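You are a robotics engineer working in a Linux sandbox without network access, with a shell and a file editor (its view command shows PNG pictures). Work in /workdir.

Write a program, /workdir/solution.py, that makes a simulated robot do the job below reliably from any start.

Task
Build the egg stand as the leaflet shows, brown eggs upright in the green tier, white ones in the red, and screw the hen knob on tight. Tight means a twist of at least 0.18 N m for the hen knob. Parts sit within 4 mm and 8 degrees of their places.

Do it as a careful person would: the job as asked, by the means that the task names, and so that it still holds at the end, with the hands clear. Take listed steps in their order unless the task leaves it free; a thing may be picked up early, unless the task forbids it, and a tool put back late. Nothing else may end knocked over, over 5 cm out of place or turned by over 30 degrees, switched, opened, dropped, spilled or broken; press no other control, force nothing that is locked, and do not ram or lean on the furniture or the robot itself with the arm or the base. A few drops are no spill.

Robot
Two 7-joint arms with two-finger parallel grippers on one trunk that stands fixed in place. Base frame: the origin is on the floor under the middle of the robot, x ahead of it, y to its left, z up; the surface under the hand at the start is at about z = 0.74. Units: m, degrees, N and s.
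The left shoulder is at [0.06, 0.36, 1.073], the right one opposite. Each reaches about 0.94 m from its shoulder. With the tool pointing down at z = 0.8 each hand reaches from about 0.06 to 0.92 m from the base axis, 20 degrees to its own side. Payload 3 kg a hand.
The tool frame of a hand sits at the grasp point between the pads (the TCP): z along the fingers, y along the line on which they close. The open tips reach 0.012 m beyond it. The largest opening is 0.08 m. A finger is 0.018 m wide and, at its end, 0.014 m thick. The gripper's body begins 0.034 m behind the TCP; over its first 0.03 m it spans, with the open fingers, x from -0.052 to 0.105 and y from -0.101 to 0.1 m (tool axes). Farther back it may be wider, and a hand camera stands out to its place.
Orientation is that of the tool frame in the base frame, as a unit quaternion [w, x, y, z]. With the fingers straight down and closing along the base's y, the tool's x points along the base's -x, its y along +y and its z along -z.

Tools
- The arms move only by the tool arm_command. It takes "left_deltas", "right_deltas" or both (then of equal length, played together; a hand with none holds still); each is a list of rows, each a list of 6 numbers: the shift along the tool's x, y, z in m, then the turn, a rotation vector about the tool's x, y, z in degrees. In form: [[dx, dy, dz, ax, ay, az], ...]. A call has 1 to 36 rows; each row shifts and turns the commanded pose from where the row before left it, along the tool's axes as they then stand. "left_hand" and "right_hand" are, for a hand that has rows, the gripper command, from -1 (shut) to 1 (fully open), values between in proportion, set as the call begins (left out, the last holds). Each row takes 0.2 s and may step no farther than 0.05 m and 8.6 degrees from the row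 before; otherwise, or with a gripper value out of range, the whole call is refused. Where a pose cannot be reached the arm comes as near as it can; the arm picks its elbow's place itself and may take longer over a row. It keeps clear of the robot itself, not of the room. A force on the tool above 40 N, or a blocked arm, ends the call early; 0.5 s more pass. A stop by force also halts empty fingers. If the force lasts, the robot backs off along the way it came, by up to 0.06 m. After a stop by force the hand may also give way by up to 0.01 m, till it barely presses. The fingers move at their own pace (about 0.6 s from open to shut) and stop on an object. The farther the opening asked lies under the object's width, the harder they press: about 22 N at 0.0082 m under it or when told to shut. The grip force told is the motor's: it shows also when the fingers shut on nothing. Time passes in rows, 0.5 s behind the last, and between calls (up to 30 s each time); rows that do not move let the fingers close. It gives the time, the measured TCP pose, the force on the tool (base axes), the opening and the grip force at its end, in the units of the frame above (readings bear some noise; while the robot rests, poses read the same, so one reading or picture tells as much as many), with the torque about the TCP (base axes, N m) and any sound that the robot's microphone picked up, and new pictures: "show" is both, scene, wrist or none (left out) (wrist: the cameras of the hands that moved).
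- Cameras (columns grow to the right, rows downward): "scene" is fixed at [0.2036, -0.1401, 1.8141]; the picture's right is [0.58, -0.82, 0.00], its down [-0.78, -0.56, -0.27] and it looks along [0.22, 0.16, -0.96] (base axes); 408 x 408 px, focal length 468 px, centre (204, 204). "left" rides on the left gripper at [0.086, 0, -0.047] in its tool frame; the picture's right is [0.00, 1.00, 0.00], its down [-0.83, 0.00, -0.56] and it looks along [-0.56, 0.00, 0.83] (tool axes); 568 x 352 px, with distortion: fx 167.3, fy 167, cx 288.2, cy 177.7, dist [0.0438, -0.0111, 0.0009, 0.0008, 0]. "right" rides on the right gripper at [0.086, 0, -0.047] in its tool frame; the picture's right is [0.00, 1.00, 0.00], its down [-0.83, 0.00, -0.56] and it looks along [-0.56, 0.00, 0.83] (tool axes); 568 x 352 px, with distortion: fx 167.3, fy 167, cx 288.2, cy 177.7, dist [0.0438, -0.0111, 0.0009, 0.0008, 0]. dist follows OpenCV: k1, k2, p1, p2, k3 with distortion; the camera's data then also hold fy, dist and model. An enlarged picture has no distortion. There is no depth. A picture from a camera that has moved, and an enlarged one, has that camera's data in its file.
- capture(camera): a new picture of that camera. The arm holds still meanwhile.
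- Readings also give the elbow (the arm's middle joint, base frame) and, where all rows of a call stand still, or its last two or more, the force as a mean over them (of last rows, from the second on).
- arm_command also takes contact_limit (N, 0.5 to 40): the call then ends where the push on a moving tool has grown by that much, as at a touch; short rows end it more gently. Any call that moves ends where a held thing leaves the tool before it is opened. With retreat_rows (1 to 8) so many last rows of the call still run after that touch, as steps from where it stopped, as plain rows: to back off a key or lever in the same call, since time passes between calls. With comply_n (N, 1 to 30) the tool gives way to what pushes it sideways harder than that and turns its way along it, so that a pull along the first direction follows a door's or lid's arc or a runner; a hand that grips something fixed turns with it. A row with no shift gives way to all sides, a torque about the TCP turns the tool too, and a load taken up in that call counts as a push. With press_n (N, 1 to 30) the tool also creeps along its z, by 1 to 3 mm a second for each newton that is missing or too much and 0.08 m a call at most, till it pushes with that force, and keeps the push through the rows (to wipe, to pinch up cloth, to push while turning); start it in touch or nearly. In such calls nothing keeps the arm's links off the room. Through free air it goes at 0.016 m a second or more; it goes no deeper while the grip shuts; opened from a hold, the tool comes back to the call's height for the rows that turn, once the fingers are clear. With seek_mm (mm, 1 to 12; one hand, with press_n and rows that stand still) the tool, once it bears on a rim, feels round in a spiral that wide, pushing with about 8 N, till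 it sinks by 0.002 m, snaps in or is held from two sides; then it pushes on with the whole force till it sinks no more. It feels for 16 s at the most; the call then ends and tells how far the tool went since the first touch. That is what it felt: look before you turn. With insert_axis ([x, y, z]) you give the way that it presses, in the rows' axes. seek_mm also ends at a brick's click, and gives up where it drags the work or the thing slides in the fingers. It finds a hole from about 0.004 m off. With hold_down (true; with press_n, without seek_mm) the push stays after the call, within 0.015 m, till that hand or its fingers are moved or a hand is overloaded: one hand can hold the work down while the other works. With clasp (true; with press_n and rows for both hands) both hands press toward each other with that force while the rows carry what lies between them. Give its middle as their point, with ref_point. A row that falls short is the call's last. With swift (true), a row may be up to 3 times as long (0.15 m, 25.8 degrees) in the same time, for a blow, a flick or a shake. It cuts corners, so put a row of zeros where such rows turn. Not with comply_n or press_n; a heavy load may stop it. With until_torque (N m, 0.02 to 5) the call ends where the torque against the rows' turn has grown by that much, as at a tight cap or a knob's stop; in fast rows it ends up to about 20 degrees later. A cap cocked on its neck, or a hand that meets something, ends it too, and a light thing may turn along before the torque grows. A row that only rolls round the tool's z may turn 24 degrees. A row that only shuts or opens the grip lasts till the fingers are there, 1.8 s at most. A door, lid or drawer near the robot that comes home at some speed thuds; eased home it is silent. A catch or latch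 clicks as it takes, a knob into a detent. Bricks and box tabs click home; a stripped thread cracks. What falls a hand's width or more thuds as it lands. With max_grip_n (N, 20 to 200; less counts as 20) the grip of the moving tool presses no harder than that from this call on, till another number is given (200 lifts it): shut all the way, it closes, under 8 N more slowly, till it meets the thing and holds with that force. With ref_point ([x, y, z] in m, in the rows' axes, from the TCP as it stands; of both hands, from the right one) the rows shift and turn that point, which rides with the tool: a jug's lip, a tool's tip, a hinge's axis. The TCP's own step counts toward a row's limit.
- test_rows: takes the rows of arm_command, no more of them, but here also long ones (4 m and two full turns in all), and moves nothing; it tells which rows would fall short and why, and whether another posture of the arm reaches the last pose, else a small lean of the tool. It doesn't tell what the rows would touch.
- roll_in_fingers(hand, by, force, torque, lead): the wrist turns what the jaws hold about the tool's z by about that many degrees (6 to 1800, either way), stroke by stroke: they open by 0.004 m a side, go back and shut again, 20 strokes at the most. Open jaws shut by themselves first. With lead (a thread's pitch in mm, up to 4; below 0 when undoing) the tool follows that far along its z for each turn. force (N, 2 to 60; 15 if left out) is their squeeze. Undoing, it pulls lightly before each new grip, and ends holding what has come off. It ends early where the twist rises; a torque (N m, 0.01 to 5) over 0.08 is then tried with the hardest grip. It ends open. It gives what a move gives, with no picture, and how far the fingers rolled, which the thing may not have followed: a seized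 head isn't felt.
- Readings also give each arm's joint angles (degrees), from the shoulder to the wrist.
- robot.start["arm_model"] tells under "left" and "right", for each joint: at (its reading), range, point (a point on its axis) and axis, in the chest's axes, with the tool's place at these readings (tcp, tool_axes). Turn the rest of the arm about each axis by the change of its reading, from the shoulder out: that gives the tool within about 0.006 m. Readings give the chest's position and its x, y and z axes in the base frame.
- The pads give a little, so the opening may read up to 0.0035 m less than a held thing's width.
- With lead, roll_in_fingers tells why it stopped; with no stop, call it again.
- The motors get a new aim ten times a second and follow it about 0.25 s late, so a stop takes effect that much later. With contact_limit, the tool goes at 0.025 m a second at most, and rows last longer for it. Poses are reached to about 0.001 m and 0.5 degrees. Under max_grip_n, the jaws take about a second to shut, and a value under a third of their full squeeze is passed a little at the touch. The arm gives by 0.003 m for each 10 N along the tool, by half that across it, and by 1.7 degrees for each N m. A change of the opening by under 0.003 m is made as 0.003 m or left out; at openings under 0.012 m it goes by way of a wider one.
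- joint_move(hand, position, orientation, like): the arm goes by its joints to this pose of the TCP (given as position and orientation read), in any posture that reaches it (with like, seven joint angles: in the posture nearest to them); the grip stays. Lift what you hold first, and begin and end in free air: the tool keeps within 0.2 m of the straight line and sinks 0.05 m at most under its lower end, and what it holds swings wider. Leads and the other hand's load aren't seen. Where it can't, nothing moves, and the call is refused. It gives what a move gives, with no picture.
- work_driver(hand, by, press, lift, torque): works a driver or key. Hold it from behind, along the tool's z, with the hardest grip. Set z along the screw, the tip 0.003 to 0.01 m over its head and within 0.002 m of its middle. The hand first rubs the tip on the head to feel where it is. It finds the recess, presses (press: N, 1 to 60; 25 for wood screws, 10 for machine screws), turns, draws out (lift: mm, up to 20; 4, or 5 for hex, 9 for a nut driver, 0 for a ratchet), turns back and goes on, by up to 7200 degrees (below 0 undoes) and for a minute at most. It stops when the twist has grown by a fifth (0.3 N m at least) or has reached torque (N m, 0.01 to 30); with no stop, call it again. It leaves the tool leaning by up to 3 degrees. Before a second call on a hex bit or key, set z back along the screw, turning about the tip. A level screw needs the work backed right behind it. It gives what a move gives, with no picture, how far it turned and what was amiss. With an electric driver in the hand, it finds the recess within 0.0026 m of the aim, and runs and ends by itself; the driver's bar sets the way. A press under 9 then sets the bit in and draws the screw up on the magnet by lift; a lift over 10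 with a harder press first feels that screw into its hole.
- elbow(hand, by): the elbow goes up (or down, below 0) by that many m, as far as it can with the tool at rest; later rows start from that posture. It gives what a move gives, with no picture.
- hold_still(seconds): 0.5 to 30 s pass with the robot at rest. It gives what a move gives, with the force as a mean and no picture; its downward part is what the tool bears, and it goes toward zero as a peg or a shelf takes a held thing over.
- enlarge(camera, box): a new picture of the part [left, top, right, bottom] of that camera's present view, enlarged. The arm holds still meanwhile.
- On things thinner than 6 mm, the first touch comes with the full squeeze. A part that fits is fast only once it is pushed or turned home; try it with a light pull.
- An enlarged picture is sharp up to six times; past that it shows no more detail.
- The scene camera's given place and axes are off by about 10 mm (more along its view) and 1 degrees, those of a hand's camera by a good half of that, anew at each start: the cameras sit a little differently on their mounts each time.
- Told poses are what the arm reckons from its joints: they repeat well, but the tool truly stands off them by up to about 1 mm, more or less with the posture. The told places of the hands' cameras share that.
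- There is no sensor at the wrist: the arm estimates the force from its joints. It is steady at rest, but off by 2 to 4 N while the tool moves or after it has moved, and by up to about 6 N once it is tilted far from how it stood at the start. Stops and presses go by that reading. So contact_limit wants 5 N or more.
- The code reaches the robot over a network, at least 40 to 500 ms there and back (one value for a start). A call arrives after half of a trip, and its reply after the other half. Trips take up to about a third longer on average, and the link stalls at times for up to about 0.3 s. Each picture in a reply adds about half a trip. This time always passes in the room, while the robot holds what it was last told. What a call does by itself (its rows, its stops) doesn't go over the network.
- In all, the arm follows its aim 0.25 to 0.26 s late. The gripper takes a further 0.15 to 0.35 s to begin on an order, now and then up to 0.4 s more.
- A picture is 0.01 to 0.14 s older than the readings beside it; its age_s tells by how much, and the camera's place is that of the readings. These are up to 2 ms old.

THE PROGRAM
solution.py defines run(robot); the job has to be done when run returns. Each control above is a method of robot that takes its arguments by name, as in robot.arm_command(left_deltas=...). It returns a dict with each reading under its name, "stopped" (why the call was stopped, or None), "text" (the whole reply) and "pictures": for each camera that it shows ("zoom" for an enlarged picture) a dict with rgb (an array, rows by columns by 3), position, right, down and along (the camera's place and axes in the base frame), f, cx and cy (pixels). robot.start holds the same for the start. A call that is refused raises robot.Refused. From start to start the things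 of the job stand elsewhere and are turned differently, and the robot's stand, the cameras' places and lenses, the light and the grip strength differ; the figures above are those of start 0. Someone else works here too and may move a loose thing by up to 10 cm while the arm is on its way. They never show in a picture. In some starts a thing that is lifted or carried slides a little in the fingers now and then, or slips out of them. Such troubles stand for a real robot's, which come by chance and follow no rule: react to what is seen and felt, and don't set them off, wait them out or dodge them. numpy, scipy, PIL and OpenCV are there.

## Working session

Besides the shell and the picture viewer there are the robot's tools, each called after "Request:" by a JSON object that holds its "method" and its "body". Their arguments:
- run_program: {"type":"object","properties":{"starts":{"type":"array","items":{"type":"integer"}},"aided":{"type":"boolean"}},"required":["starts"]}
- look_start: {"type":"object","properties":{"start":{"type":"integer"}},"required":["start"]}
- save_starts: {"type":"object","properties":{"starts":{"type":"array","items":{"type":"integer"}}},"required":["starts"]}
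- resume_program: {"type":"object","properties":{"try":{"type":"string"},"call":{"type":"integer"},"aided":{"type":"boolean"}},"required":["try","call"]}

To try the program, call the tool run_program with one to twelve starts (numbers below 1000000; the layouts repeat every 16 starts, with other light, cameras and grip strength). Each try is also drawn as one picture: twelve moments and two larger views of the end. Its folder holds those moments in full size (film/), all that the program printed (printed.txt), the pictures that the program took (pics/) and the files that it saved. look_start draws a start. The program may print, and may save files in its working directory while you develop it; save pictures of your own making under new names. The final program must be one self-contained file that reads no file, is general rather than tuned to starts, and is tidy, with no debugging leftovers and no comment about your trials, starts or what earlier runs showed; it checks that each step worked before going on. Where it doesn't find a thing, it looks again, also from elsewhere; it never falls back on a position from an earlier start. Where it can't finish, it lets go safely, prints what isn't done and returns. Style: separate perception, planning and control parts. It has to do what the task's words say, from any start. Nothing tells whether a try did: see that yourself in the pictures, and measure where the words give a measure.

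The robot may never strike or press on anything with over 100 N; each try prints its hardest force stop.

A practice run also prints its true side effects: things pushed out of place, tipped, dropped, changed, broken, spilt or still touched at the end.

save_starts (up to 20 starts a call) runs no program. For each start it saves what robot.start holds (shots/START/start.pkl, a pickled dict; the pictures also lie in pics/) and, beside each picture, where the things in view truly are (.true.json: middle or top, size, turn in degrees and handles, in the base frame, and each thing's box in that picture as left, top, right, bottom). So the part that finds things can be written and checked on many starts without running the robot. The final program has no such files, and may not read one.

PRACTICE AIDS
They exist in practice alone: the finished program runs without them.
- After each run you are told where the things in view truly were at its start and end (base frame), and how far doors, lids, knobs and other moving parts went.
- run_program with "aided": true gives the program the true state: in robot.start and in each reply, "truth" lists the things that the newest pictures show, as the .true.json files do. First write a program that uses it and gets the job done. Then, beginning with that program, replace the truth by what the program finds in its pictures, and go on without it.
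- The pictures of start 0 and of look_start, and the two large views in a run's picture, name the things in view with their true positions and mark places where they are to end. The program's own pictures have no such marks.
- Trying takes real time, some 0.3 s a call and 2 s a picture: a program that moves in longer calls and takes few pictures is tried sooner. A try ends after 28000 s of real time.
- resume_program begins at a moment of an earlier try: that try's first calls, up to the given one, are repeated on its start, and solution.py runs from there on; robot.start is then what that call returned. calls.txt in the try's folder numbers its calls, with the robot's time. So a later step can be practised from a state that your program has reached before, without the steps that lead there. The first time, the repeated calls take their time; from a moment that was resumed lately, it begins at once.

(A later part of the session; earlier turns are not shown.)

```bash
cd /workdir; ls; wc -l src/*.py; cat /tmp/bash_jobs.1000/8dbb0877f7d5/stdout | tail -20; ls dev; cat src/00_head.py src/10_models.py
```

```text
dev
pics
runs
shots
solution.py
src
start0
   155 src/00_head.py
   143 src/10_models.py
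   311 src/20_perception.py
   445 src/25_finding.py
   475 src/30_planning.py
   132 src/40_control.py
   362 src/50_job.py
  2023 total
330 seated? brown egg True off[0.2 0.3 0.4] egg:b [434 186 811] t4.2 s0.87 ERR[1.2 0.4 2.1] tt2
330 seated? brown egg True off[0.5 0.2 0.2] egg:b [525 194 811] t3.4 s0.86 ERR[0.6 0.3 1.9] tt3
330 seated? brown egg True off[-0.6 0.7 -0. ] egg:b [441 97 811] t4.0 s0.84 ERR[0.5 0.6 1.7] tt6
330 === ADVANCE long collar
330 decide(9s) aside l c4.2 w29/45 L0>0 long_collar:b [665.1 -3.6 755.7] t90 -> [586.9 403.4 764.7]
334 anew(9s) aside l c4.2 w29/45 L0>0 long_collar:b [665.2 -3.6 755.7] t90 -> [586.9 403.4 764.7] | long_collar:b [665 -4 756] t89.8 s0.83 ERR[1.2 0.4 1.7] tt90
337 confirm False long_collar:b [665 -4 756] t89.8 s0.83 ERR[-8.8 -44.6 0.7] tt90
337 !!! TROUBLE the part is not where it was
337 === RECOVER
342 stand True s0.83 ERR[0.7 0.7 1.5] tt0 dyaw2.4 | tier t0.2 tw-0.5
342 seated? brown egg True off[-0.1 0.1 -0.4] egg:b [532 105 810] t1.4 s0.88 ERR[0.6 0.6 1.3] tt0
342 seated? brown egg True off[0.3 0.1 0.6] egg:b [434 187 811] t4.1 s0.87 ERR[1.1 0.9 2.3] tt2
342 seated? brown egg True off[0.2 0.1 0.3] egg:b [524 195 811] t3.2 s0.86 ERR[0.1 0.8 2. ] tt3
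342 seated? brown egg True off[-0.5 0.4 -0.4] egg:b [441 97 810] t4.7 s0.88 ERR[0. 1. 1.4] tt6
342 === ADVANCE long collar
342 decide(9s) aside l c4.2 w29/45 L0>0 long_collar:b [665.2 -3.6 755.7] t90 -> [586.9 403.4 764.7]
346 === ADVANCE long collar
346 decide(25s) None
346 !!! TROUBLE no long collar is found that a hand can take
346 === RECOVER
a.png
b.png
base.py
cal_cam.pkl
cal_tool.pkl
collect.py
data.py
debug.py
ev_score.py
ev_search.py
f.sh
hens.pkl
lib.py
mk.sh
mkscenes.py
model0.py
mont.py
o1.txt
o2.txt
only_search.py
pic.py
rect.py
replay.py
scenesa.pkl
scenesb.pkl
shapefit.py
sheet.py
sheet0.png
sheet1.png
simplan.py
snap.py
snapto.py
sp.sh
sum.sh
t0.py
t1.py
t10.py
t11.py
t12.py
t13.py
t14.py
t15.py
t16.py
t17.py
t2.py
t3.py
t4.py
t5.py
t6.py
t7.py
t8.py
t9.py
tq.py
tq2.py
truths.py
"""Builds the egg stand: collar, green tier, brown eggs, long collar, red tier, white eggs, collar, hen.

Lengths are in metres. A pose is a 4 x 4 matrix. A part's own frame has its origin in the middle
of its underside and z along its axis.
"""
from dataclasses import dataclass, replace
from functools import cached_property
from itertools import combinations, cycle, product

import cv2
import numpy as np
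from scipy import ndimage
from scipy.spatial.transform import Rotation

MM = 0.001
HANDS = ("left", "right")
UP = np.array([0.0, 0.0, 1.0])


# ======================================================================================
# Geometry
# ======================================================================================

def turn(vector):
    """Rotation matrix of a rotation vector (radians)."""
    return cv2.Rodrigues(np.array(vector, float))[0]


def turn_vector(matrix):
    return Rotation.from_matrix(matrix).as_rotvec()


def about(axis, degrees):
    return turn(np.eye(3)["xyz".index(axis)] * np.radians(degrees))


def make_pose(position=(0, 0, 0), rotation=np.eye(3)):
    pose = np.eye(4)
    pose[:3, :3], pose[:3, 3] = rotation, position
    return pose


def invert(pose):
    return make_pose(-pose[:3, :3].T @ pose[:3, 3], pose[:3, :3].T)


def apply(pose, points):
    return np.asarray(points) @ pose[:3, :3].T + pose[:3, 3]


def shifted(pose, shift):
    return make_pose(pose[:3, 3] + shift, pose[:3, :3])


def at_height(pose, z):
    return shifted(pose, UP * (z - pose[2, 3]))


def heading(pose):
    """Direction of a pose's x axis about the vertical, in degrees."""
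    return np.degrees(np.arctan2(pose[1, 0], pose[0, 0]))


def tilt(pose):
    """Angle between a pose's z axis and the vertical, in degrees."""
    return np.degrees(np.arccos(np.clip(pose[2, 2], -1, 1)))


def distance(a, b):
    return np.linalg.norm(a[:3, 3] - b[:3, 3])


def angle_between(a, b):
    return np.degrees(np.linalg.norm(turn_vector(a[:3, :3].T @ b[:3, :3])))


def between(a, b, step, step_degrees):
    """Evenly spaced poses from just after a up to b."""
    count = int(max(1, np.ceil(distance(a, b) / step), np.ceil(angle_between(a, b) / step_degrees)))
    swing = turn_vector(a[:3, :3].T @ b[:3, :3])
    return [make_pose(a[:3, 3] + t * (b[:3, 3] - a[:3, 3]), a[:3, :3] @ turn(t * swing))
            for t in np.arange(1, count + 1) / count]


def tool_down(yaw=0.0, lean=0.0):
    """Fingers down and the camera looking towards `yaw`; a lean above 0 lifts the camera's side."""
    return about("z", yaw) @ about("y", lean) @ np.diag([-1.0, 1.0, -1.0])


class Chain:
    """Kinematics of one arm, for many postures at once."""

    def __init__(self, model, chest):
        self.zero = np.radians(model["at"])
        self.limits = np.radians(model["range"])
        self.points = apply(chest, model["point"])
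        axes = np.array(model["axis"]) @ chest[:3, :3].T
        self.axes = axes / np.linalg.norm(axes, axis=1, keepdims=True)
        self.twists = np.zeros((7, 4, 4))
        self.twists[:, :3, :3] = np.cross(np.eye(3), self.axes[:, None])
        self.twists[:, :3, 3] = np.cross(self.points, self.axes)
        tool = Rotation.from_matrix(np.array(model["tool_axes"]).T).as_matrix()
        self.tool = chest @ make_pose(model["tcp"], tool)
        self.shoulder = self.points[0]
        self.roll_sense = np.sign(self.axes[6] @ self.tool[:3, 2])

    def forward(self, joints):
        """Tool poses, and each joint's point and axis."""
        joints = np.atleast_2d(joints)
        angles = (joints - self.zero)[..., None, None]
        frames = np.eye(4) + np.sin(angles) * self.twists + (1 - np.cos(angles)) * (self.twists @ self.twists)
        for joint in range(1, 7):
            frames[:, joint] = frames[:, joint - 1] @ frames[:, joint]
        points = (frames[..., :3, :3] @ self.points[..., None])[..., 0] + frames[..., :3, 3]
        return frames[:, 6] @ self.tool, points, (frames[..., :3, :3] @ self.axes[..., None])[..., 0]

    def solve(self, poses, spare=True):
        """Elbow-up postures for the poses, and a cost for each: infinite where out of reach or without room to spare."""
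        poses = np.reshape(poses, (-1, 4, 4))
        way = poses[:, :3, 3] - 0.2 * poses[:, :3, 2] - self.shoulder
        joints = np.tile(np.radians([0.0, 15, 0, 115, 0, 55, 0]), (len(poses), 1))
        joints[:, 0] = np.arctan2(way[:, 1], way[:, 0]) * np.sign(self.axes[0, 2])
        low, high = self.limits.T
        for _ in range(24):
            tool, points, axes = self.forward(joints)
            twist = (tool[:, :3, :3].transpose(0, 2, 1) @ poses[:, :3, :3])
            roll = np.arctan2(twist[:, 1, 0] - twist[:, 0, 1], twist[:, 0, 0] + twist[:, 1, 1])
            joints[:, 6] += roll * self.roll_sense
            error = np.hstack([poses[:, :3, 3] - tool[:, :3, 3],
                               0.3 * np.cross(tool[:, :3, 2], poses[:, :3, 2])])
            if np.abs(error).max(initial=0) < 0.1 * MM:
                break
            swing = axes - (axes @ tool[:, :3, 2:3]) * tool[:, None, :3, 2]
            jacobian = np.concatenate([np.cross(axes, tool[:, None, :3, 3] - points), 0.3 * swing], 2)
            jacobian = jacobian[:, :6].transpose(0, 2, 1)
            normal = jacobian.transpose(0, 2, 1) @ jacobian + np.diag([1e-4, 1e-4, 1.0, 1e-4, 1e-4, 1e-4])
            step = np.linalg.solve(normal, jacobian.transpose(0, 2, 1) @ error[..., None])[..., 0]
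            step[:, 2] = 0
            step *= 0.35 / np.maximum(0.35, np.abs(step).max(1, keepdims=True))
            joints[:, :6] = np.clip(joints[:, :6] + step, low[:6], high[:6])
        middle = (low[6] + high[6]) / 2
        joints[:, 6] = (joints[:, 6] - middle + np.pi) % (2 * np.pi) - np.pi + middle
        cost = self.strain(joints) if spare else np.zeros(len(joints))
        cost[np.linalg.norm(error, axis=1) > 2 * MM] = np.inf
        return joints, cost

    def strain(self, joints):
        """How near a posture is to a joint's end, a stretched elbow or a straight wrist."""
        angles = np.degrees(joints)
        low, high = np.degrees(self.limits.T)
        room = np.minimum(angles - low, high - angles)
        cost = np.clip(1 - room / 25, 0, None).sum(1)
        cost += np.clip((60 - angles[:, 3]) / 20, 0, None) + np.clip((20 - angles[:, 5]) / 15, 0, None)
        cost[(room.min(1) < 6) | (room[:, 6] < 12) | (angles[:, 3] < 38)] = np.inf
        return cost


# ======================================================================================
# Models of the things (sizes in millimetres)
# ======================================================================================

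def lathe(profile, sides=24, at=(0, 0, 0), rotation=np.eye(3), stretch=(1, 1, 1)):
    """A closed (radius, height) outline swept round z, as a grid of corner points.

    With four sides the radius is half the width across the flats.
    """
    radius, height = np.array(profile, float).T
    radius = np.maximum(radius, 0.001) * (np.sqrt(2) if sides == 4 else 1)
    angle = (np.arange(sides) + 0.5) * 2 * np.pi / sides
    grid = np.stack([np.outer(radius, np.cos(angle)), np.outer(radius, np.sin(angle)),
                     np.outer(height, np.ones(sides))], -1)
    return ((grid * stretch) @ rotation.T + at) * MM


def tube(inner, outer, low, high):
    return [(inner, low), (outer, low), (outer, high), (inner, high)]


def block(size, at, rotation=np.eye(3)):
    return lathe(tube(0, 0.5, -0.5, 0.5), 4, at, rotation, size)


def plate(corners, thickness):
    """A convex plate in the x-z plane, its corners given clockwise."""
    x, z = np.array(corners, float).T
    rim, across = np.column_stack([x, 0 * x, z]), np.array([0, thickness / 2, 0])
    middle = rim.mean(0) + (rim - rim.mean(0)) * 1e-4
    return np.stack([middle - across, rim - across, rim + across, middle + across]) * MM


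def ball(size, at):
    angle = np.linspace(0, np.pi, 11)
    return lathe(np.column_stack([np.sin(angle), -np.cos(angle)]) / 2, 20, at, stretch=size)


class Shape:
    """A solid made of swept pieces: its flat faces, their edges, and points spread over it."""

    def __init__(self, *grids, spacing=3 * MM):
        faces, edges, sides = [], [], []
        for grid in grids:
            number = sum(map(len, faces)) + np.arange(grid[..., 0].size).reshape(grid.shape[:2])
            along, across = np.roll(grid, -1, 1), np.roll(grid, -1, 0)
            faces.append(np.stack([grid, along, np.roll(along, -1, 0), across], 2).reshape(-1, 4, 3))
            for axis, end in enumerate((along, across)):
                edges.append(np.stack([grid, end], 2).reshape(-1, 2, 3))
                sides.append(np.stack([number, np.roll(number, 1, axis)], 2).reshape(-1, 2))
        faces, edges, sides = map(np.concatenate, (faces, edges, sides))
        normals = np.cross(faces[:, 2] - faces[:, 0], faces[:, 3] - faces[:, 1])
        width = np.linalg.norm(faces[:, [1, 2]] - faces[:, [0, 3]], axis=2).max(1)
        real = width > 0.6 * MM
        keep = real[sides].all(1) & (np.linalg.norm(edges[:, 1] - edges[:, 0], axis=1) > 0.6 * MM)
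        self.faces = faces[real]
        self.normals = normals[real] / np.linalg.norm(normals[real], axis=1, keepdims=True)
        self.levels = (self.normals * self.faces[:, 0]).sum(1)
        self.edges, self.sides = edges[keep], (np.cumsum(real) - 1)[sides[keep]]
        self.sharp = np.prod(self.normals[self.sides], 1).sum(1) < 0.8
        self.corners = np.unique(self.faces.reshape(-1, 3).round(6), axis=0)
        self.middle = (self.corners.min(0) + self.corners.max(0)) / 2
        self.radius = np.linalg.norm(self.corners - self.middle, axis=1).max()
        self.points = self.spread(spacing)

    def spread(self, spacing):
        points = []
        for a, b, c, d in self.faces:
            u, v = (np.linspace(0, 1, 2 + int(max(np.linalg.norm(p), np.linalg.norm(q)) / spacing))
                    for p, q in ((b - a, c - d), (d - a, c - b)))
            near, far = a + np.outer(u, b - a), d + np.outer(u, c - d)
            points.append((near + v[:, None, None] * (far - near)).reshape(-1, 3))
        points = np.concatenate(points)
        points = np.concatenate([self.corners, points])
        return points[np.unique(np.round(points / spacing), axis=0, return_index=True)[1]]


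def collar_shape(height):
    return Shape(lathe([(10.5, 0), (14.5, 0), (14.5, height), (10.5, height), (8.8, height - 2), (8.8, 2)], 32))


def tier_shape(reach, first_arm):
    pieces = [lathe(tube(6.4, 14, 0, 24), 4)]
    for arm in range(4):
        way = about("z", first_arm + 90 * arm)
        pieces.append(lathe(tube(17.4, 23.5, 0, 5.7), 32, way @ (reach, 0, 0)))
        pieces.append(block((reach - 32, 9.8, 5.4), way @ ((reach - 10) / 2, 0, 2.7), way))
    return Shape(*pieces)


EGG = Shape(lathe([(0, 0), (8, 0), (12.9, 4), (18.3, 10.5), (20.5, 18), (21.3, 25), (20.3, 33), (17.4, 41.5),
                   (13.3, 49), (8.2, 54), (0, 56)], 32))
SHORT_COLLAR, LONG_COLLAR = collar_shape(18), collar_shape(40)
GREEN_TIER, RED_TIER = tier_shape(64, 0), tier_shape(54, 45)
FOOT = Shape(lathe([(0, 0), (62, 0), (62, 4), (14, 18), (0, 18)], 64),
             lathe([(0, 17), (5.9, 17), (5.9, 133), (3, 140), (0, 140)], 4),
             lathe([(0, 139), (3.9, 139), (3.9, 154.6), (3.2, 155.6), (0, 155.6)], 16))
HEN = Shape(lathe([(4, 0), (13, 0), (13, 16), (10.9, 19), (4, 19)]),
            ball((40, 27, 24.7), (0, 0, 29.2)),
            lathe([(0, 32), (6.5, 32), (6.5, 47), (3, 53), (0, 53.5)], 16, (12, 0, 0)),
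            plate([(7.5, 51), (7.5, 56.2), (12, 58.6), (16.5, 56.2), (16.5, 51)], 3),
            lathe([(0, 0), (2.2, 0), (0.8, 4.5), (0, 4.5)], 6, (17.8, 0, 46.5), about("y", 90)),
            plate([(-20, 33), (-23.2, 51), (-17.8, 51), (-9.6, 39)], 5.7))
BOARD_SIZE, TRAY_SIZE, HOLE_RADIUS, HOLE_OFFSET = (318.5, 778, 9), (56, 137, 14), 17.5, 37.5
WALL = 0.57  # A wall stands by the table's left end, a little farther than this from the board's middle.
TRAYS = [(-105, -237.5), (-35, -275), (35, -237.5), (105, -275)]
BOARD = Shape(block(BOARD_SIZE, (0, 0, -4.5)), *[block(TRAY_SIZE, (x, y, 7)) for x, y in TRAYS], spacing=4 * MM)
LEAFLET = Shape(plate([(-96.5, 0), (0, 265), (96.5, 0)], 420), spacing=4 * MM)
LEAFLET_HEM = Shape(block((30, 420, 1), (-81.5, 0, 0)))

COLLARS, TIERS = (SHORT_COLLAR, LONG_COLLAR), {GREEN_TIER: "green", RED_TIER: "red"}
ROUND = (EGG, *COLLARS)
CORE = {EGG: 21 * MM, HEN: 14 * MM, SHORT_COLLAR: 11 * MM, LONG_COLLAR: 14 * MM, GREEN_TIER: 14 * MM, RED_TIER: 14 * MM}
POST_TOP, STUD_TOP, THREAD_PITCH = 133 * MM, 156 * MM, 1.25 * MM


@dataclass(eq=False)
class Seat:
    """A part's place on the stand, in the foot's frame, and the part that was seen to sit there."""
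    name: str
    shape: Shape
    colour: str
    pose: np.ndarray
    tier: object = None
    thing: object = None


def leaflet_order():
    """The seats in the leaflet's order. Opposite rings follow each other, so the tier stays level."""
    def on_post(name, shape, colour, height):
        return Seat(name, shape, colour, make_pose(UP * height * MM))

    def in_rings(tier, colour, reach, first_arm):
        return [Seat(f"{colour} egg", EGG, colour,
                     shifted(tier.pose, about("z", first_arm + arm) @ (reach, 0, -4) * MM), tier)
                for arm in (0, 180, 90, 270)]

    green, red = on_post("green tier", GREEN_TIER, "green", 36), on_post("red tier", RED_TIER, "red", 100)
    return [on_post("lower short collar", SHORT_COLLAR, "brown", 18), green, *in_rings(green, "brown", 64, 0),
            on_post("long collar", LONG_COLLAR, "brown", 60), red, *in_rings(red, "white", 54, 45),
            on_post("upper short collar", SHORT_COLLAR, "brown", 124), on_post("hen knob", HEN, "white", 142)]
```

```bash
cd /workdir; cat src/40_control.py
```

```text
# ======================================================================================
# Control
# ======================================================================================

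class Trouble(Exception):
    """A step did not go as planned; the job looks again and tries anew."""


class Arm:
    """One arm with its gripper and camera. It keeps track of the pose last commanded."""

    def __init__(self, robot, hand):
        self.robot, self.hand = robot, hand
        start = self.reply = robot.start
        chest = make_pose(start["chest position"], np.array(start["chest axes"]).T)
        self.chain = Chain(start["arm_model"][hand], chest)
        self.aim = self.pose
        self.lens = start["pictures"][hand]
        axes = Rotation.from_matrix(np.column_stack([self.lens[name] for name in ("right", "down", "along")]))
        self.camera = Camera(invert(self.pose) @ make_pose(self.lens["position"], axes.as_matrix()))

    def reading(self, name):
        return np.array(self.reply[f"{self.hand}_{name}"])

    @property
    def pose(self):
        w, x, y, z = self.reading("orientation")
        return make_pose(self.reading("position"), Rotation.from_quat([x, y, z, w]).as_matrix())

    @property
    def opening(self):
        return float(self.reading("gripper_width"))

    @property
    def joints(self):
        return np.radians(self.reading("joint angles"))

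    def photograph(self, points=None):
        """A picture from the hand's camera: the whole one, or the part that holds the points, enlarged."""
        if points is None:
            picture = self.robot.capture(camera=self.hand)["pictures"][self.hand]
        else:
            lens, size = self.lens, np.array(self.lens["rgb"].shape[1::-1])
            rays = Sight(self.pose @ self.camera.mount, 1.0).project(points)
            rays *= 1 + lens["dist"][0] * np.minimum((rays ** 2).sum(1, keepdims=True), 2)
            pixels = np.clip(rays * lens["f"] + (lens["cx"], lens["cy"]), 0, size)
            half = size / 2 * np.clip((np.ptp(pixels, axis=0) / size).max(), 0.18, 0.98)
            middle = np.clip((pixels.min(0) + pixels.max(0)) / 2, half, size - half)
            box = [int(value) for value in (*(middle - half), *(middle + half))]
            picture = self.robot.enlarge(camera=self.hand, box=box)["pictures"]["zoom"]
        return View(picture, self.camera, self.pose, self.opening)

    def rows(self, poses):
        rows, last = [], self.aim
        for pose in poses:
            step = invert(last) @ pose
            rows.append([*map(float, step[:3, 3]), *map(float, np.degrees(turn_vector(step[:3, :3])))])
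            last = pose
        return rows

    def command(self, rows, **options):
        self.reply = self.robot.arm_command(**{f"{self.hand}_deltas": rows}, **options)
        return self.reply["stopped"]

    def move(self, *waypoints, step=0.03, step_degrees=8.0, **options):
        """Goes straight through the waypoints. Returns why it stopped early, or None."""
        poses = [self.aim]
        for waypoint in waypoints:
            if distance(poses[-1], waypoint) > 0.1 * MM or angle_between(poses[-1], waypoint) > 0.1:
                poses += between(poses[-1], waypoint, step, step_degrees)
        for first in range(1, len(poses), 36):
            batch = poses[first:first + 36]
            stopped = self.command(self.rows(batch), **options)
            self.aim = batch[-1]
            if not stopped and "out of reach" in self.reply["text"]:
                stopped = "out of reach"
            if stopped:
                self.aim = self.pose
                return stopped
        return None

    def jump(self, pose, joints, path=()):
        """Goes by the joints to a pose in free air, in the given posture; if that is refused, along the path."""
        x, y, z, w = map(float, Rotation.from_matrix(pose[:3, :3]).as_quat())
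        try:
            self.reply = self.robot.joint_move(hand=self.hand, position=pose[:3, 3].tolist(),
                                               orientation=[w, x, y, z], like=np.degrees(joints).tolist())
        except self.robot.Refused:
            return self.go(*path, pose, step=0.04)
        self.aim = pose
        if self.reply["stopped"] or distance(self.pose, pose) > 5 * MM:
            self.aim = self.pose
            raise Trouble(f"the {self.hand} arm did not arrive: {self.reply['stopped']}")

    def go(self, *waypoints, **options):
        stopped = self.move(*waypoints, **options)
        if stopped:
            raise Trouble(f"the {self.hand} hand was stopped: {stopped}")

    def lower(self, goal, force, slack):
        """Feels its way down to a pose. Returns whether it came within `slack` of it before it bore on something."""
        last = np.inf
        while self.move(goal, step=0.003, contact_limit=force):
            short = self.pose[2, 3] - goal[2, 3]
            if short < slack or short > last - 3 * MM or self.opening < 3 * MM:
                return short < slack
            last = short
            self.move(shifted(goal, UP * (short + 4 * MM)))
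        return True

    def set_opening(self, width):
        """Opens the fingers to a width; with 0, shuts them with the gentlest grip."""
        self.command([[0.0] * 6], max_grip_n=20, **{f"{self.hand}_hand": float(np.clip(width / 0.04 - 1, -1, 1))})

    def release(self, width):
        """Opens the fingers from a hold. Returns the clockwise twist that they had borne, free of the reading's offset."""
        before = self.reading("ft_torque")[2]
        self.set_opening(width)
        self.aim = make_pose(self.pose[:3, 3], self.aim[:3, :3])
        return before - self.reading("ft_torque")[2]

    def press(self, force, **options):
        self.command([[0.0] * 6] * 8, press_n=force, **options)
        self.aim = at_height(self.aim, self.pose[2, 3])

    def screw(self, degrees, step_degrees, **options):
        """Rolls the hand clockwise and sinks with the thread, or the other way. Returns why it stopped early."""
        poses = [self.aim @ make_pose(UP * THREAD_PITCH * angle / 360, about("z", angle))
                 for angle in np.linspace(0, degrees, int(np.ceil(abs(degrees) / step_degrees)) + 1)[1:]]
        return self.move(*poses, step_degrees=step_degrees + 1, **options)
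```

```bash
cd /workdir; cat src/50_job.py
```

```text
# ======================================================================================
# The job
# ======================================================================================

# Where each hand first looks from: position, yaw and lean.
SURVEY = {"right": [((0.40, -0.20, 1.02), 0, 10), ((0.55, -0.25, 1.02), 70, 0), ((0.62, -0.05, 1.03), 0, 25),
                    ((0.52, 0.05, 1.02), -45, 0), ((0.40, 0.10, 1.02), 10, -10)],
          "left": [((0.40, 0.42, 1.02), 0, 10), ((0.55, 0.45, 1.02), -70, 0), ((0.62, 0.25, 1.03), 0, 25),
                   ((0.52, 0.20, 1.02), 70, 0), ((0.42, 0.12, 1.02), 0, -10)]}
SEARCH_GRIDS = ([(x, y) for x in (-0.08, 0.14) for y in (-0.33, -0.11, 0.11, 0.33)],
                [(x, y) for x in (-0.13, 0.03, 0.19) for y in (-0.44, -0.22, 0, 0.22, 0.44)])
OPEN, HOVER = 0.08, 0.06
MOST_MOVES, MOST_TROUBLES, MOST_STROKES = 50, 25, 20
TIGHT = 0.26  # N m, with room to spare over the twist that is asked for.
LAST_PULL = 10  # Degrees that the hand turns on once the hen resists; the pads give by most of that.


def globe(point, radius, height=0.035):
    """Points that span a flattened ball."""
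    return point + np.array([*(about("z", yaw)[:, 0] * radius for yaw in range(0, 360, 45)), UP * height, -UP * height])


class Job:
    """Builds the stand part by part: look, plan, move, check. One hand works while the other waits."""

    def __init__(self, robot):
        self.arms = {hand: Arm(robot, hand) for hand in HANDS}
        self.arm = self.arms["left"]
        self.scene = self.planner = None
        self.load = self.taken_at = self.last_seen = None
        self.unfound, self.tight = 0, False

    # ---- getting about

    def travel(self, goal):
        """Takes the hand, and what it holds, to a pose by way of a safe height."""
        arm = self.arm
        path, joints = self.planner.route(arm.hand, arm.aim, goal, arm.opening, self.load)
        if not path:
            raise Trouble(f"no free way for the {arm.hand} hand")
        if self.load:
            arm.go(*path, goal)
        else:
            arm.go(path[0], step=0.04)
            arm.jump(path[-1], joints, path)
            arm.go(goal, step=0.04)

    def use(self, hand):
        if hand != self.arm.hand:
            self.travel(PARKING[self.arm.hand])
            self.arm = self.arms[hand]

    # ---- looking

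    def look(self, point, radius, hand=None, height=0.035):
        """Two enlarged pictures, from different sides, of what lies round a point."""
        hand, tools = self.planner.viewpoints(point, hand or self.arm.hand)
        if not hand:
            return []
        self.use(hand)
        if self.arm.opening < OPEN - 5 * MM:
            self.arm.go(lifted(self.arm.aim, CARRY_HEIGHT))
            self.arm.set_opening(OPEN)
        views = []
        for tool in sorted(tools, key=lambda tool: angle_between(tool, self.arm.aim)):
            self.travel(tool)
            views.append(self.arm.photograph(globe(point, radius, height)))
        return views

    def survey(self):
        """Finds the board, the leaflet and the foot, and learns from them how the cameras sit."""
        views = []
        for arm in self.arms.values():
            arm.go(lifted(arm.aim, 1.08))
            arm.jump(PARKING[arm.hand], arm.chain.solve(PARKING[arm.hand])[0][0])
        for hand, stations in SURVEY.items():
            arm = self.arms[hand]
            for tool in [*(make_pose(position, tool_down(yaw, lean)) for position, yaw, lean in stations), PARKING[hand]]:
                arm.jump(tool, arm.chain.solve(tool)[0][0])
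                if tool is not PARKING[hand]:
                    views.append(arm.photograph())
        self.scene = Scene(views, [self.arms[hand].camera for hand in HANDS])
        self.planner = Planner(self.scene, {hand: arm.chain for hand, arm in self.arms.items()})
        views += [view for hand in HANDS for view in self.look(self.scene.foot.middle, 0.09, hand, 0.1)]
        self.scene.find_foot(views)
        self.scene.calibrate(views, (3, 2, 1))
        self.scene.find_foot(views)

    def inspect(self, thing, hand=None):
        self.scene.update(self.look(thing.middle, thing.shape.radius + 0.04, hand), Floorplan.round(thing.middle, 0.12))

    def search(self):
        """Looks for lacking parts: where one was last seen, then all over the board and round it."""
        scene = self.scene
        points = [] if self.last_seen is None else [self.last_seen]
        for grid in SEARCH_GRIDS:
            tiles = [apply(scene.board.pose, (x, y, 0)) for x, y in grid]
            start = self.arm.aim[:3, 3] if self.last_seen is None else self.last_seen
            points += sorted(tiles, key=lambda tile: np.linalg.norm(tile - start))
        inspected = []
        for point in points:
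            if scene.missing:
                point = np.append(point[:2], TABLE + 0.025)
                scene.update(self.look(point, 0.15), Floorplan.round(point, 0.16))
            for thing in list(scene.loose):
                if thing.score < SURE and thing in scene.loose and np.linalg.norm(thing.middle - point) < 0.16:
                    if all(np.linalg.norm(thing.middle - place) > 0.01 for place in inspected):
                        inspected.append(thing.middle)
                        self.inspect(thing)
        self.last_seen, self.unfound = None, scene.missing

    def review(self, seat):
        self.scene.review(seat, self.look(self.scene.seated(seat).middle, 0.06, height=0.06))

    def check_stand(self, served=None):
        """Looks at the stand, above all at the seat just served, and again more closely at what seems amiss."""
        scene = self.scene
        for radius in (0.1, 0.2, 0.1):
            point = (scene.foot.middle + scene.seated(served).middle) / 2 if served else scene.foot.middle
            views = self.look(point, radius, height=0.1)
            if scene.follow_stand(views):
                break
            scene.find_foot(views)
        else:
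            raise Trouble("the stand is not where it was")
        for seat in scene.doubts(views, served):
            self.review(seat)

    # ---- moving a part

    def reach_down(self, tool, opening):
        """Brings the fingers, with this opening, down to a pose from just above it."""
        self.arm.set_opening(opening)
        self.arm.go(shifted(tool, UP * (HOVER - 0.01)))
        if not self.arm.lower(tool, 8, 2.5 * MM):
            raise Trouble("the fingers met something on their way down")

    def approach(self, plan):
        """Brings the fingers to their place at a part, after a last look from just above. Returns that place."""
        thing = plan.thing
        self.travel(shifted(thing.pose @ plan.grip, UP * HOVER))
        if not self.scene.confirm(thing, self.arm.photograph(globe(thing.middle, thing.shape.radius + 0.015))):
            raise Trouble("the part is not where it was")
        self.reach_down(thing.pose @ plan.grip, plan.opening)
        return thing.pose @ plan.grip

    def take(self, plan):
        arm, thing = self.arm, plan.thing
        self.taken_at = self.approach(plan)
        arm.set_opening(0)
        if not -7 * MM < arm.opening - plan.width < 4 * MM:
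            arm.set_opening(plan.opening)
            raise Trouble("the fingers did not shut on the part")
        self.scene.loose.remove(thing)
        self.load = thing.moved(invert(arm.pose) @ thing.pose)
        arm.go(shifted(arm.aim, UP * 0.03), step=0.01)

    def line_up(self, plan):
        """Carries the part over its goal and sees how it lies in the fingers. Returns the tool pose at the goal."""
        arm, scene, seat, goal = self.arm, self.scene, plan.seat, plan.goal
        on_stand = plan.kind == "to_seat"
        rise = scene.foot.pose[2, 3] + STUD_TOP + 0.012 - goal[2, 3] if on_stand and seat.shape is not EGG else 0.04
        self.travel(shifted(goal @ invert(self.load.pose), UP * rise))
        frame = [globe(arm.pose[:3, 3], 0.035), *([globe(scene.foot.pose[:3, 3], 0.05)] if on_stand else [])]
        view = arm.photograph(np.concatenate(frame))
        load = self.load = scene.find_in_hand(self.load, view)
        if on_stand:
            held, in_seat = [load.moved(arm.pose @ load.pose)], invert(scene.seated(seat).pose) @ goal
            if not scene.follow_stand([view], held):
                raise Trouble("the stand is not where it was")
            goal = scene.seated(seat).pose @ in_seat
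        tool = goal @ invert(load.pose)
        arm.go(shifted(tool, UP * (rise - 0.004)))
        return tool

    def let_go(self, opening, seat=None):
        """Opens the fingers and lifts them off the part, which stays in a seat or loose."""
        arm, load = self.arm, self.load
        part, self.load = load.moved(arm.pose @ load.pose), None
        arm.release(opening)
        if seat:
            self.scene.fill(seat, part)
        else:
            self.scene.loose.append(part)
        arm.go(shifted(arm.aim, UP * HOVER), step=0.015)

    def put(self, plan):
        """Lowers the held part to its goal; if it catches on the way, it is lifted and lined up again."""
        arm, on_post = self.arm, plan.kind == "to_seat" and plan.seat.shape is not EGG
        for _ in range(3):
            tool = self.line_up(plan)
            if on_post and plan.seat.shape is HEN:
                done = self.start_hen(tool)
            elif on_post:
                done = arm.lower(tool, 7, max(3 * MM, self.scene.foot.pose[2, 3] + POST_TOP - 6 * MM - plan.goal[2, 3]))
            else:
                done = arm.lower(shifted(tool, -UP * 1.5 * MM), 5, 7 * MM)
            if arm.opening < plan.width / 2:
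                raise Trouble("the part slipped out")
            if done:
                return self.let_go(plan.opening, plan.seat if plan.kind == "to_seat" else None)
        raise Trouble(f"the {plan.seat.name} does not go down")

    def shove(self, plan):
        shift = plan.goal[:3, 3] - plan.thing.pose[:3, 3]
        tool = self.approach(plan)
        self.arm.move(shifted(tool, shift), step=0.005, contact_limit=10)
        plan.thing.pose = shifted(plan.thing.pose, shift * (1 - 0.01 / np.linalg.norm(shift)))
        back = shifted(self.arm.aim, -0.15 * shift)
        self.arm.go(back, shifted(back, UP * HOVER), step=0.015)

    def advance(self, seat):
        """Makes the next move towards filling a seat."""
        scene = self.scene
        if scene.stack and scene.lacking(seat) > 0 and scene.missing > self.unfound:
            self.review(seat)
            if seat.thing:
                return
        if scene.missing > self.unfound or not scene.like(seat):
            self.search()
        plan = self.planner.decide(seat) if scene.like(seat) else None
        if not plan:
            for thing in scene.like(seat):
                scene.loose.remove(thing)
            raise Trouble(f"no {seat.name} is found that a hand can take")
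        self.last_seen = plan.thing.middle
        self.inspect(plan.thing, plan.hand)
        thing = next((thing for thing in scene.like(plan.thing) if np.linalg.norm(thing.middle - self.last_seen) < 0.015), None)
        if thing and scene.sits(thing, seat):
            return scene.fill(seat, thing)
        plan = thing and self.planner.anew(plan, thing)
        if not plan:
            return
        self.use(plan.hand)
        if plan.kind == "shove":
            return self.shove(plan)
        self.take(plan)
        self.put(plan)
        self.last_seen = plan.goal[:3, 3]
        if plan.kind == "to_seat":
            self.check_stand(seat)

    # ---- the hen

    def start_hen(self, tool):
        """Sets the held hen on the stud and gives it half a turn. Returns whether it went on."""
        arm, entered = self.arm, tool[2, 3] + 10 * MM
        arm.lower(shifted(tool, UP * 6 * MM), 7, 0.02)
        arm.press(6)
        if arm.pose[2, 3] > entered:
            arm.press(8, seek_mm=3)
            arm.aim = arm.pose
        if arm.pose[2, 3] > entered:
            return False
        arm.screw(STROKE, 10, until_torque=0.25)
        return True

    def tighten(self):
        """Turns the hen down stroke by stroke till the twist is high enough."""
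        scene, seat = self.scene, self.scene.seats[-1]
        plan = self.planner.tightening(seat)
        if not plan:
            raise Trouble("no hand can turn the hen")
        self.use(plan.hand)
        arm, on_foot = self.arm, invert(scene.foot.pose) @ plan.goal @ plan.grip
        self.travel(shifted(scene.foot.pose @ on_foot, UP * HOVER))
        if not scene.follow_stand([arm.photograph(globe(scene.foot.middle, 0.1, 0.1))]):
            raise Trouble("the stand is not where it was")
        self.reach_down(scene.foot.pose @ on_foot, plan.opening)
        start, lowest = arm.aim, apply(scene.seated(seat).pose, plan.grip[:3, 3])[2]
        for _ in range(MOST_STROKES):
            self.tight = self.stroke(plan)
            if self.tight:
                break
            start = at_height(start, max(lowest, start[2, 3] - THREAD_PITCH * STROKE / 360))
            arm.go(start @ make_pose(rotation=about("z", STROKE / 2)), start, step_degrees=20)
        arm.go(shifted(arm.aim, UP * HOVER), step=0.015)
        self.check_stand(seat)
        self.tight &= bool(seat.thing) and seat.thing.pose[2, 3] < scene.seated(seat).pose[2, 3] + 2 * MM

    def stroke(self, plan):
        """Gives the hen half a turn, or less if it comes tight on the way. Ends open and returns whether it did."""
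        arm, start, left = self.arm, self.arm.aim, STROKE
        while left > 0:
            arm.set_opening(0)
            if arm.opening < plan.width - 7 * MM:
                raise Trouble("the hen is not between the fingers")
            resists = arm.screw(left, 10, until_torque=0.25)
            left = min(left, STROKE - angle_between(start, arm.aim)) - LAST_PULL if resists else 0
            if resists:
                arm.screw(LAST_PULL, 2)
            if arm.release(plan.opening) > TIGHT and resists:
                return True
        return False

    # ---- the whole

    def recover(self):
        """Frees the hand, putting back what it holds, and gets clear."""
        arm = self.arm
        arm.aim = arm.pose
        if self.load and arm.opening < 8 * MM:
            self.load, self.last_seen = None, arm.pose[:3, 3]
        if self.load:
            try:
                self.travel(shifted(self.taken_at, UP * 0.04))
                arm.lower(shifted(self.taken_at, -UP * MM), 5, 0.02)
            finally:
                if arm.opening < 8 * MM:
                    self.load, self.last_seen = None, arm.pose[:3, 3]
                elif distance(arm.pose, self.taken_at) < 0.02:
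                    self.let_go(arm.opening + 0.012)
        elif 8 * MM < arm.opening < OPEN - 5 * MM and arm.reading("grip_force") > 8:
            arm.set_opening(arm.opening + 0.012)
        arm.go(lifted(arm.aim, CARRY_HEIGHT), step=0.02)

    def build(self):
        troubles, shaken = 0, False
        for _ in range(MOST_MOVES):
            try:
                if shaken:
                    self.recover()
                    self.check_stand()
                    shaken = False
                seat = next((seat for seat in self.scene.seats if not seat.thing), None)
                if seat:
                    self.advance(seat)
                elif not self.tight:
                    self.tighten()
                else:
                    return
            except Trouble as trouble:
                print(f"Trying again: {trouble}.")
                troubles, shaken = troubles + 1, True
                if troubles > MOST_TROUBLES:
                    return

    def finish(self):
        """Lets go, takes the hand away and tells what is not done."""
        if self.scene:
            try:
                self.recover()
                self.travel(PARKING[self.arm.hand])
            except Trouble as trouble:
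                print(f"The hand could not be cleared: {trouble}.")
        undone = [seat.name for seat in (self.scene.seats if self.scene else leaflet_order()) if not seat.thing]
        if undone or not self.tight:
            print("Not done:", ", ".join([*undone, *([] if self.tight else ["tightening the hen knob"])]))
        else:
            print("The egg stand is built and the hen knob is tight.")


def run(robot):
    job = Job(robot)
    try:
        job.survey()
        job.build()
    except Trouble as trouble:
        print(f"Stopped: {trouble}.")
    job.finish()
```

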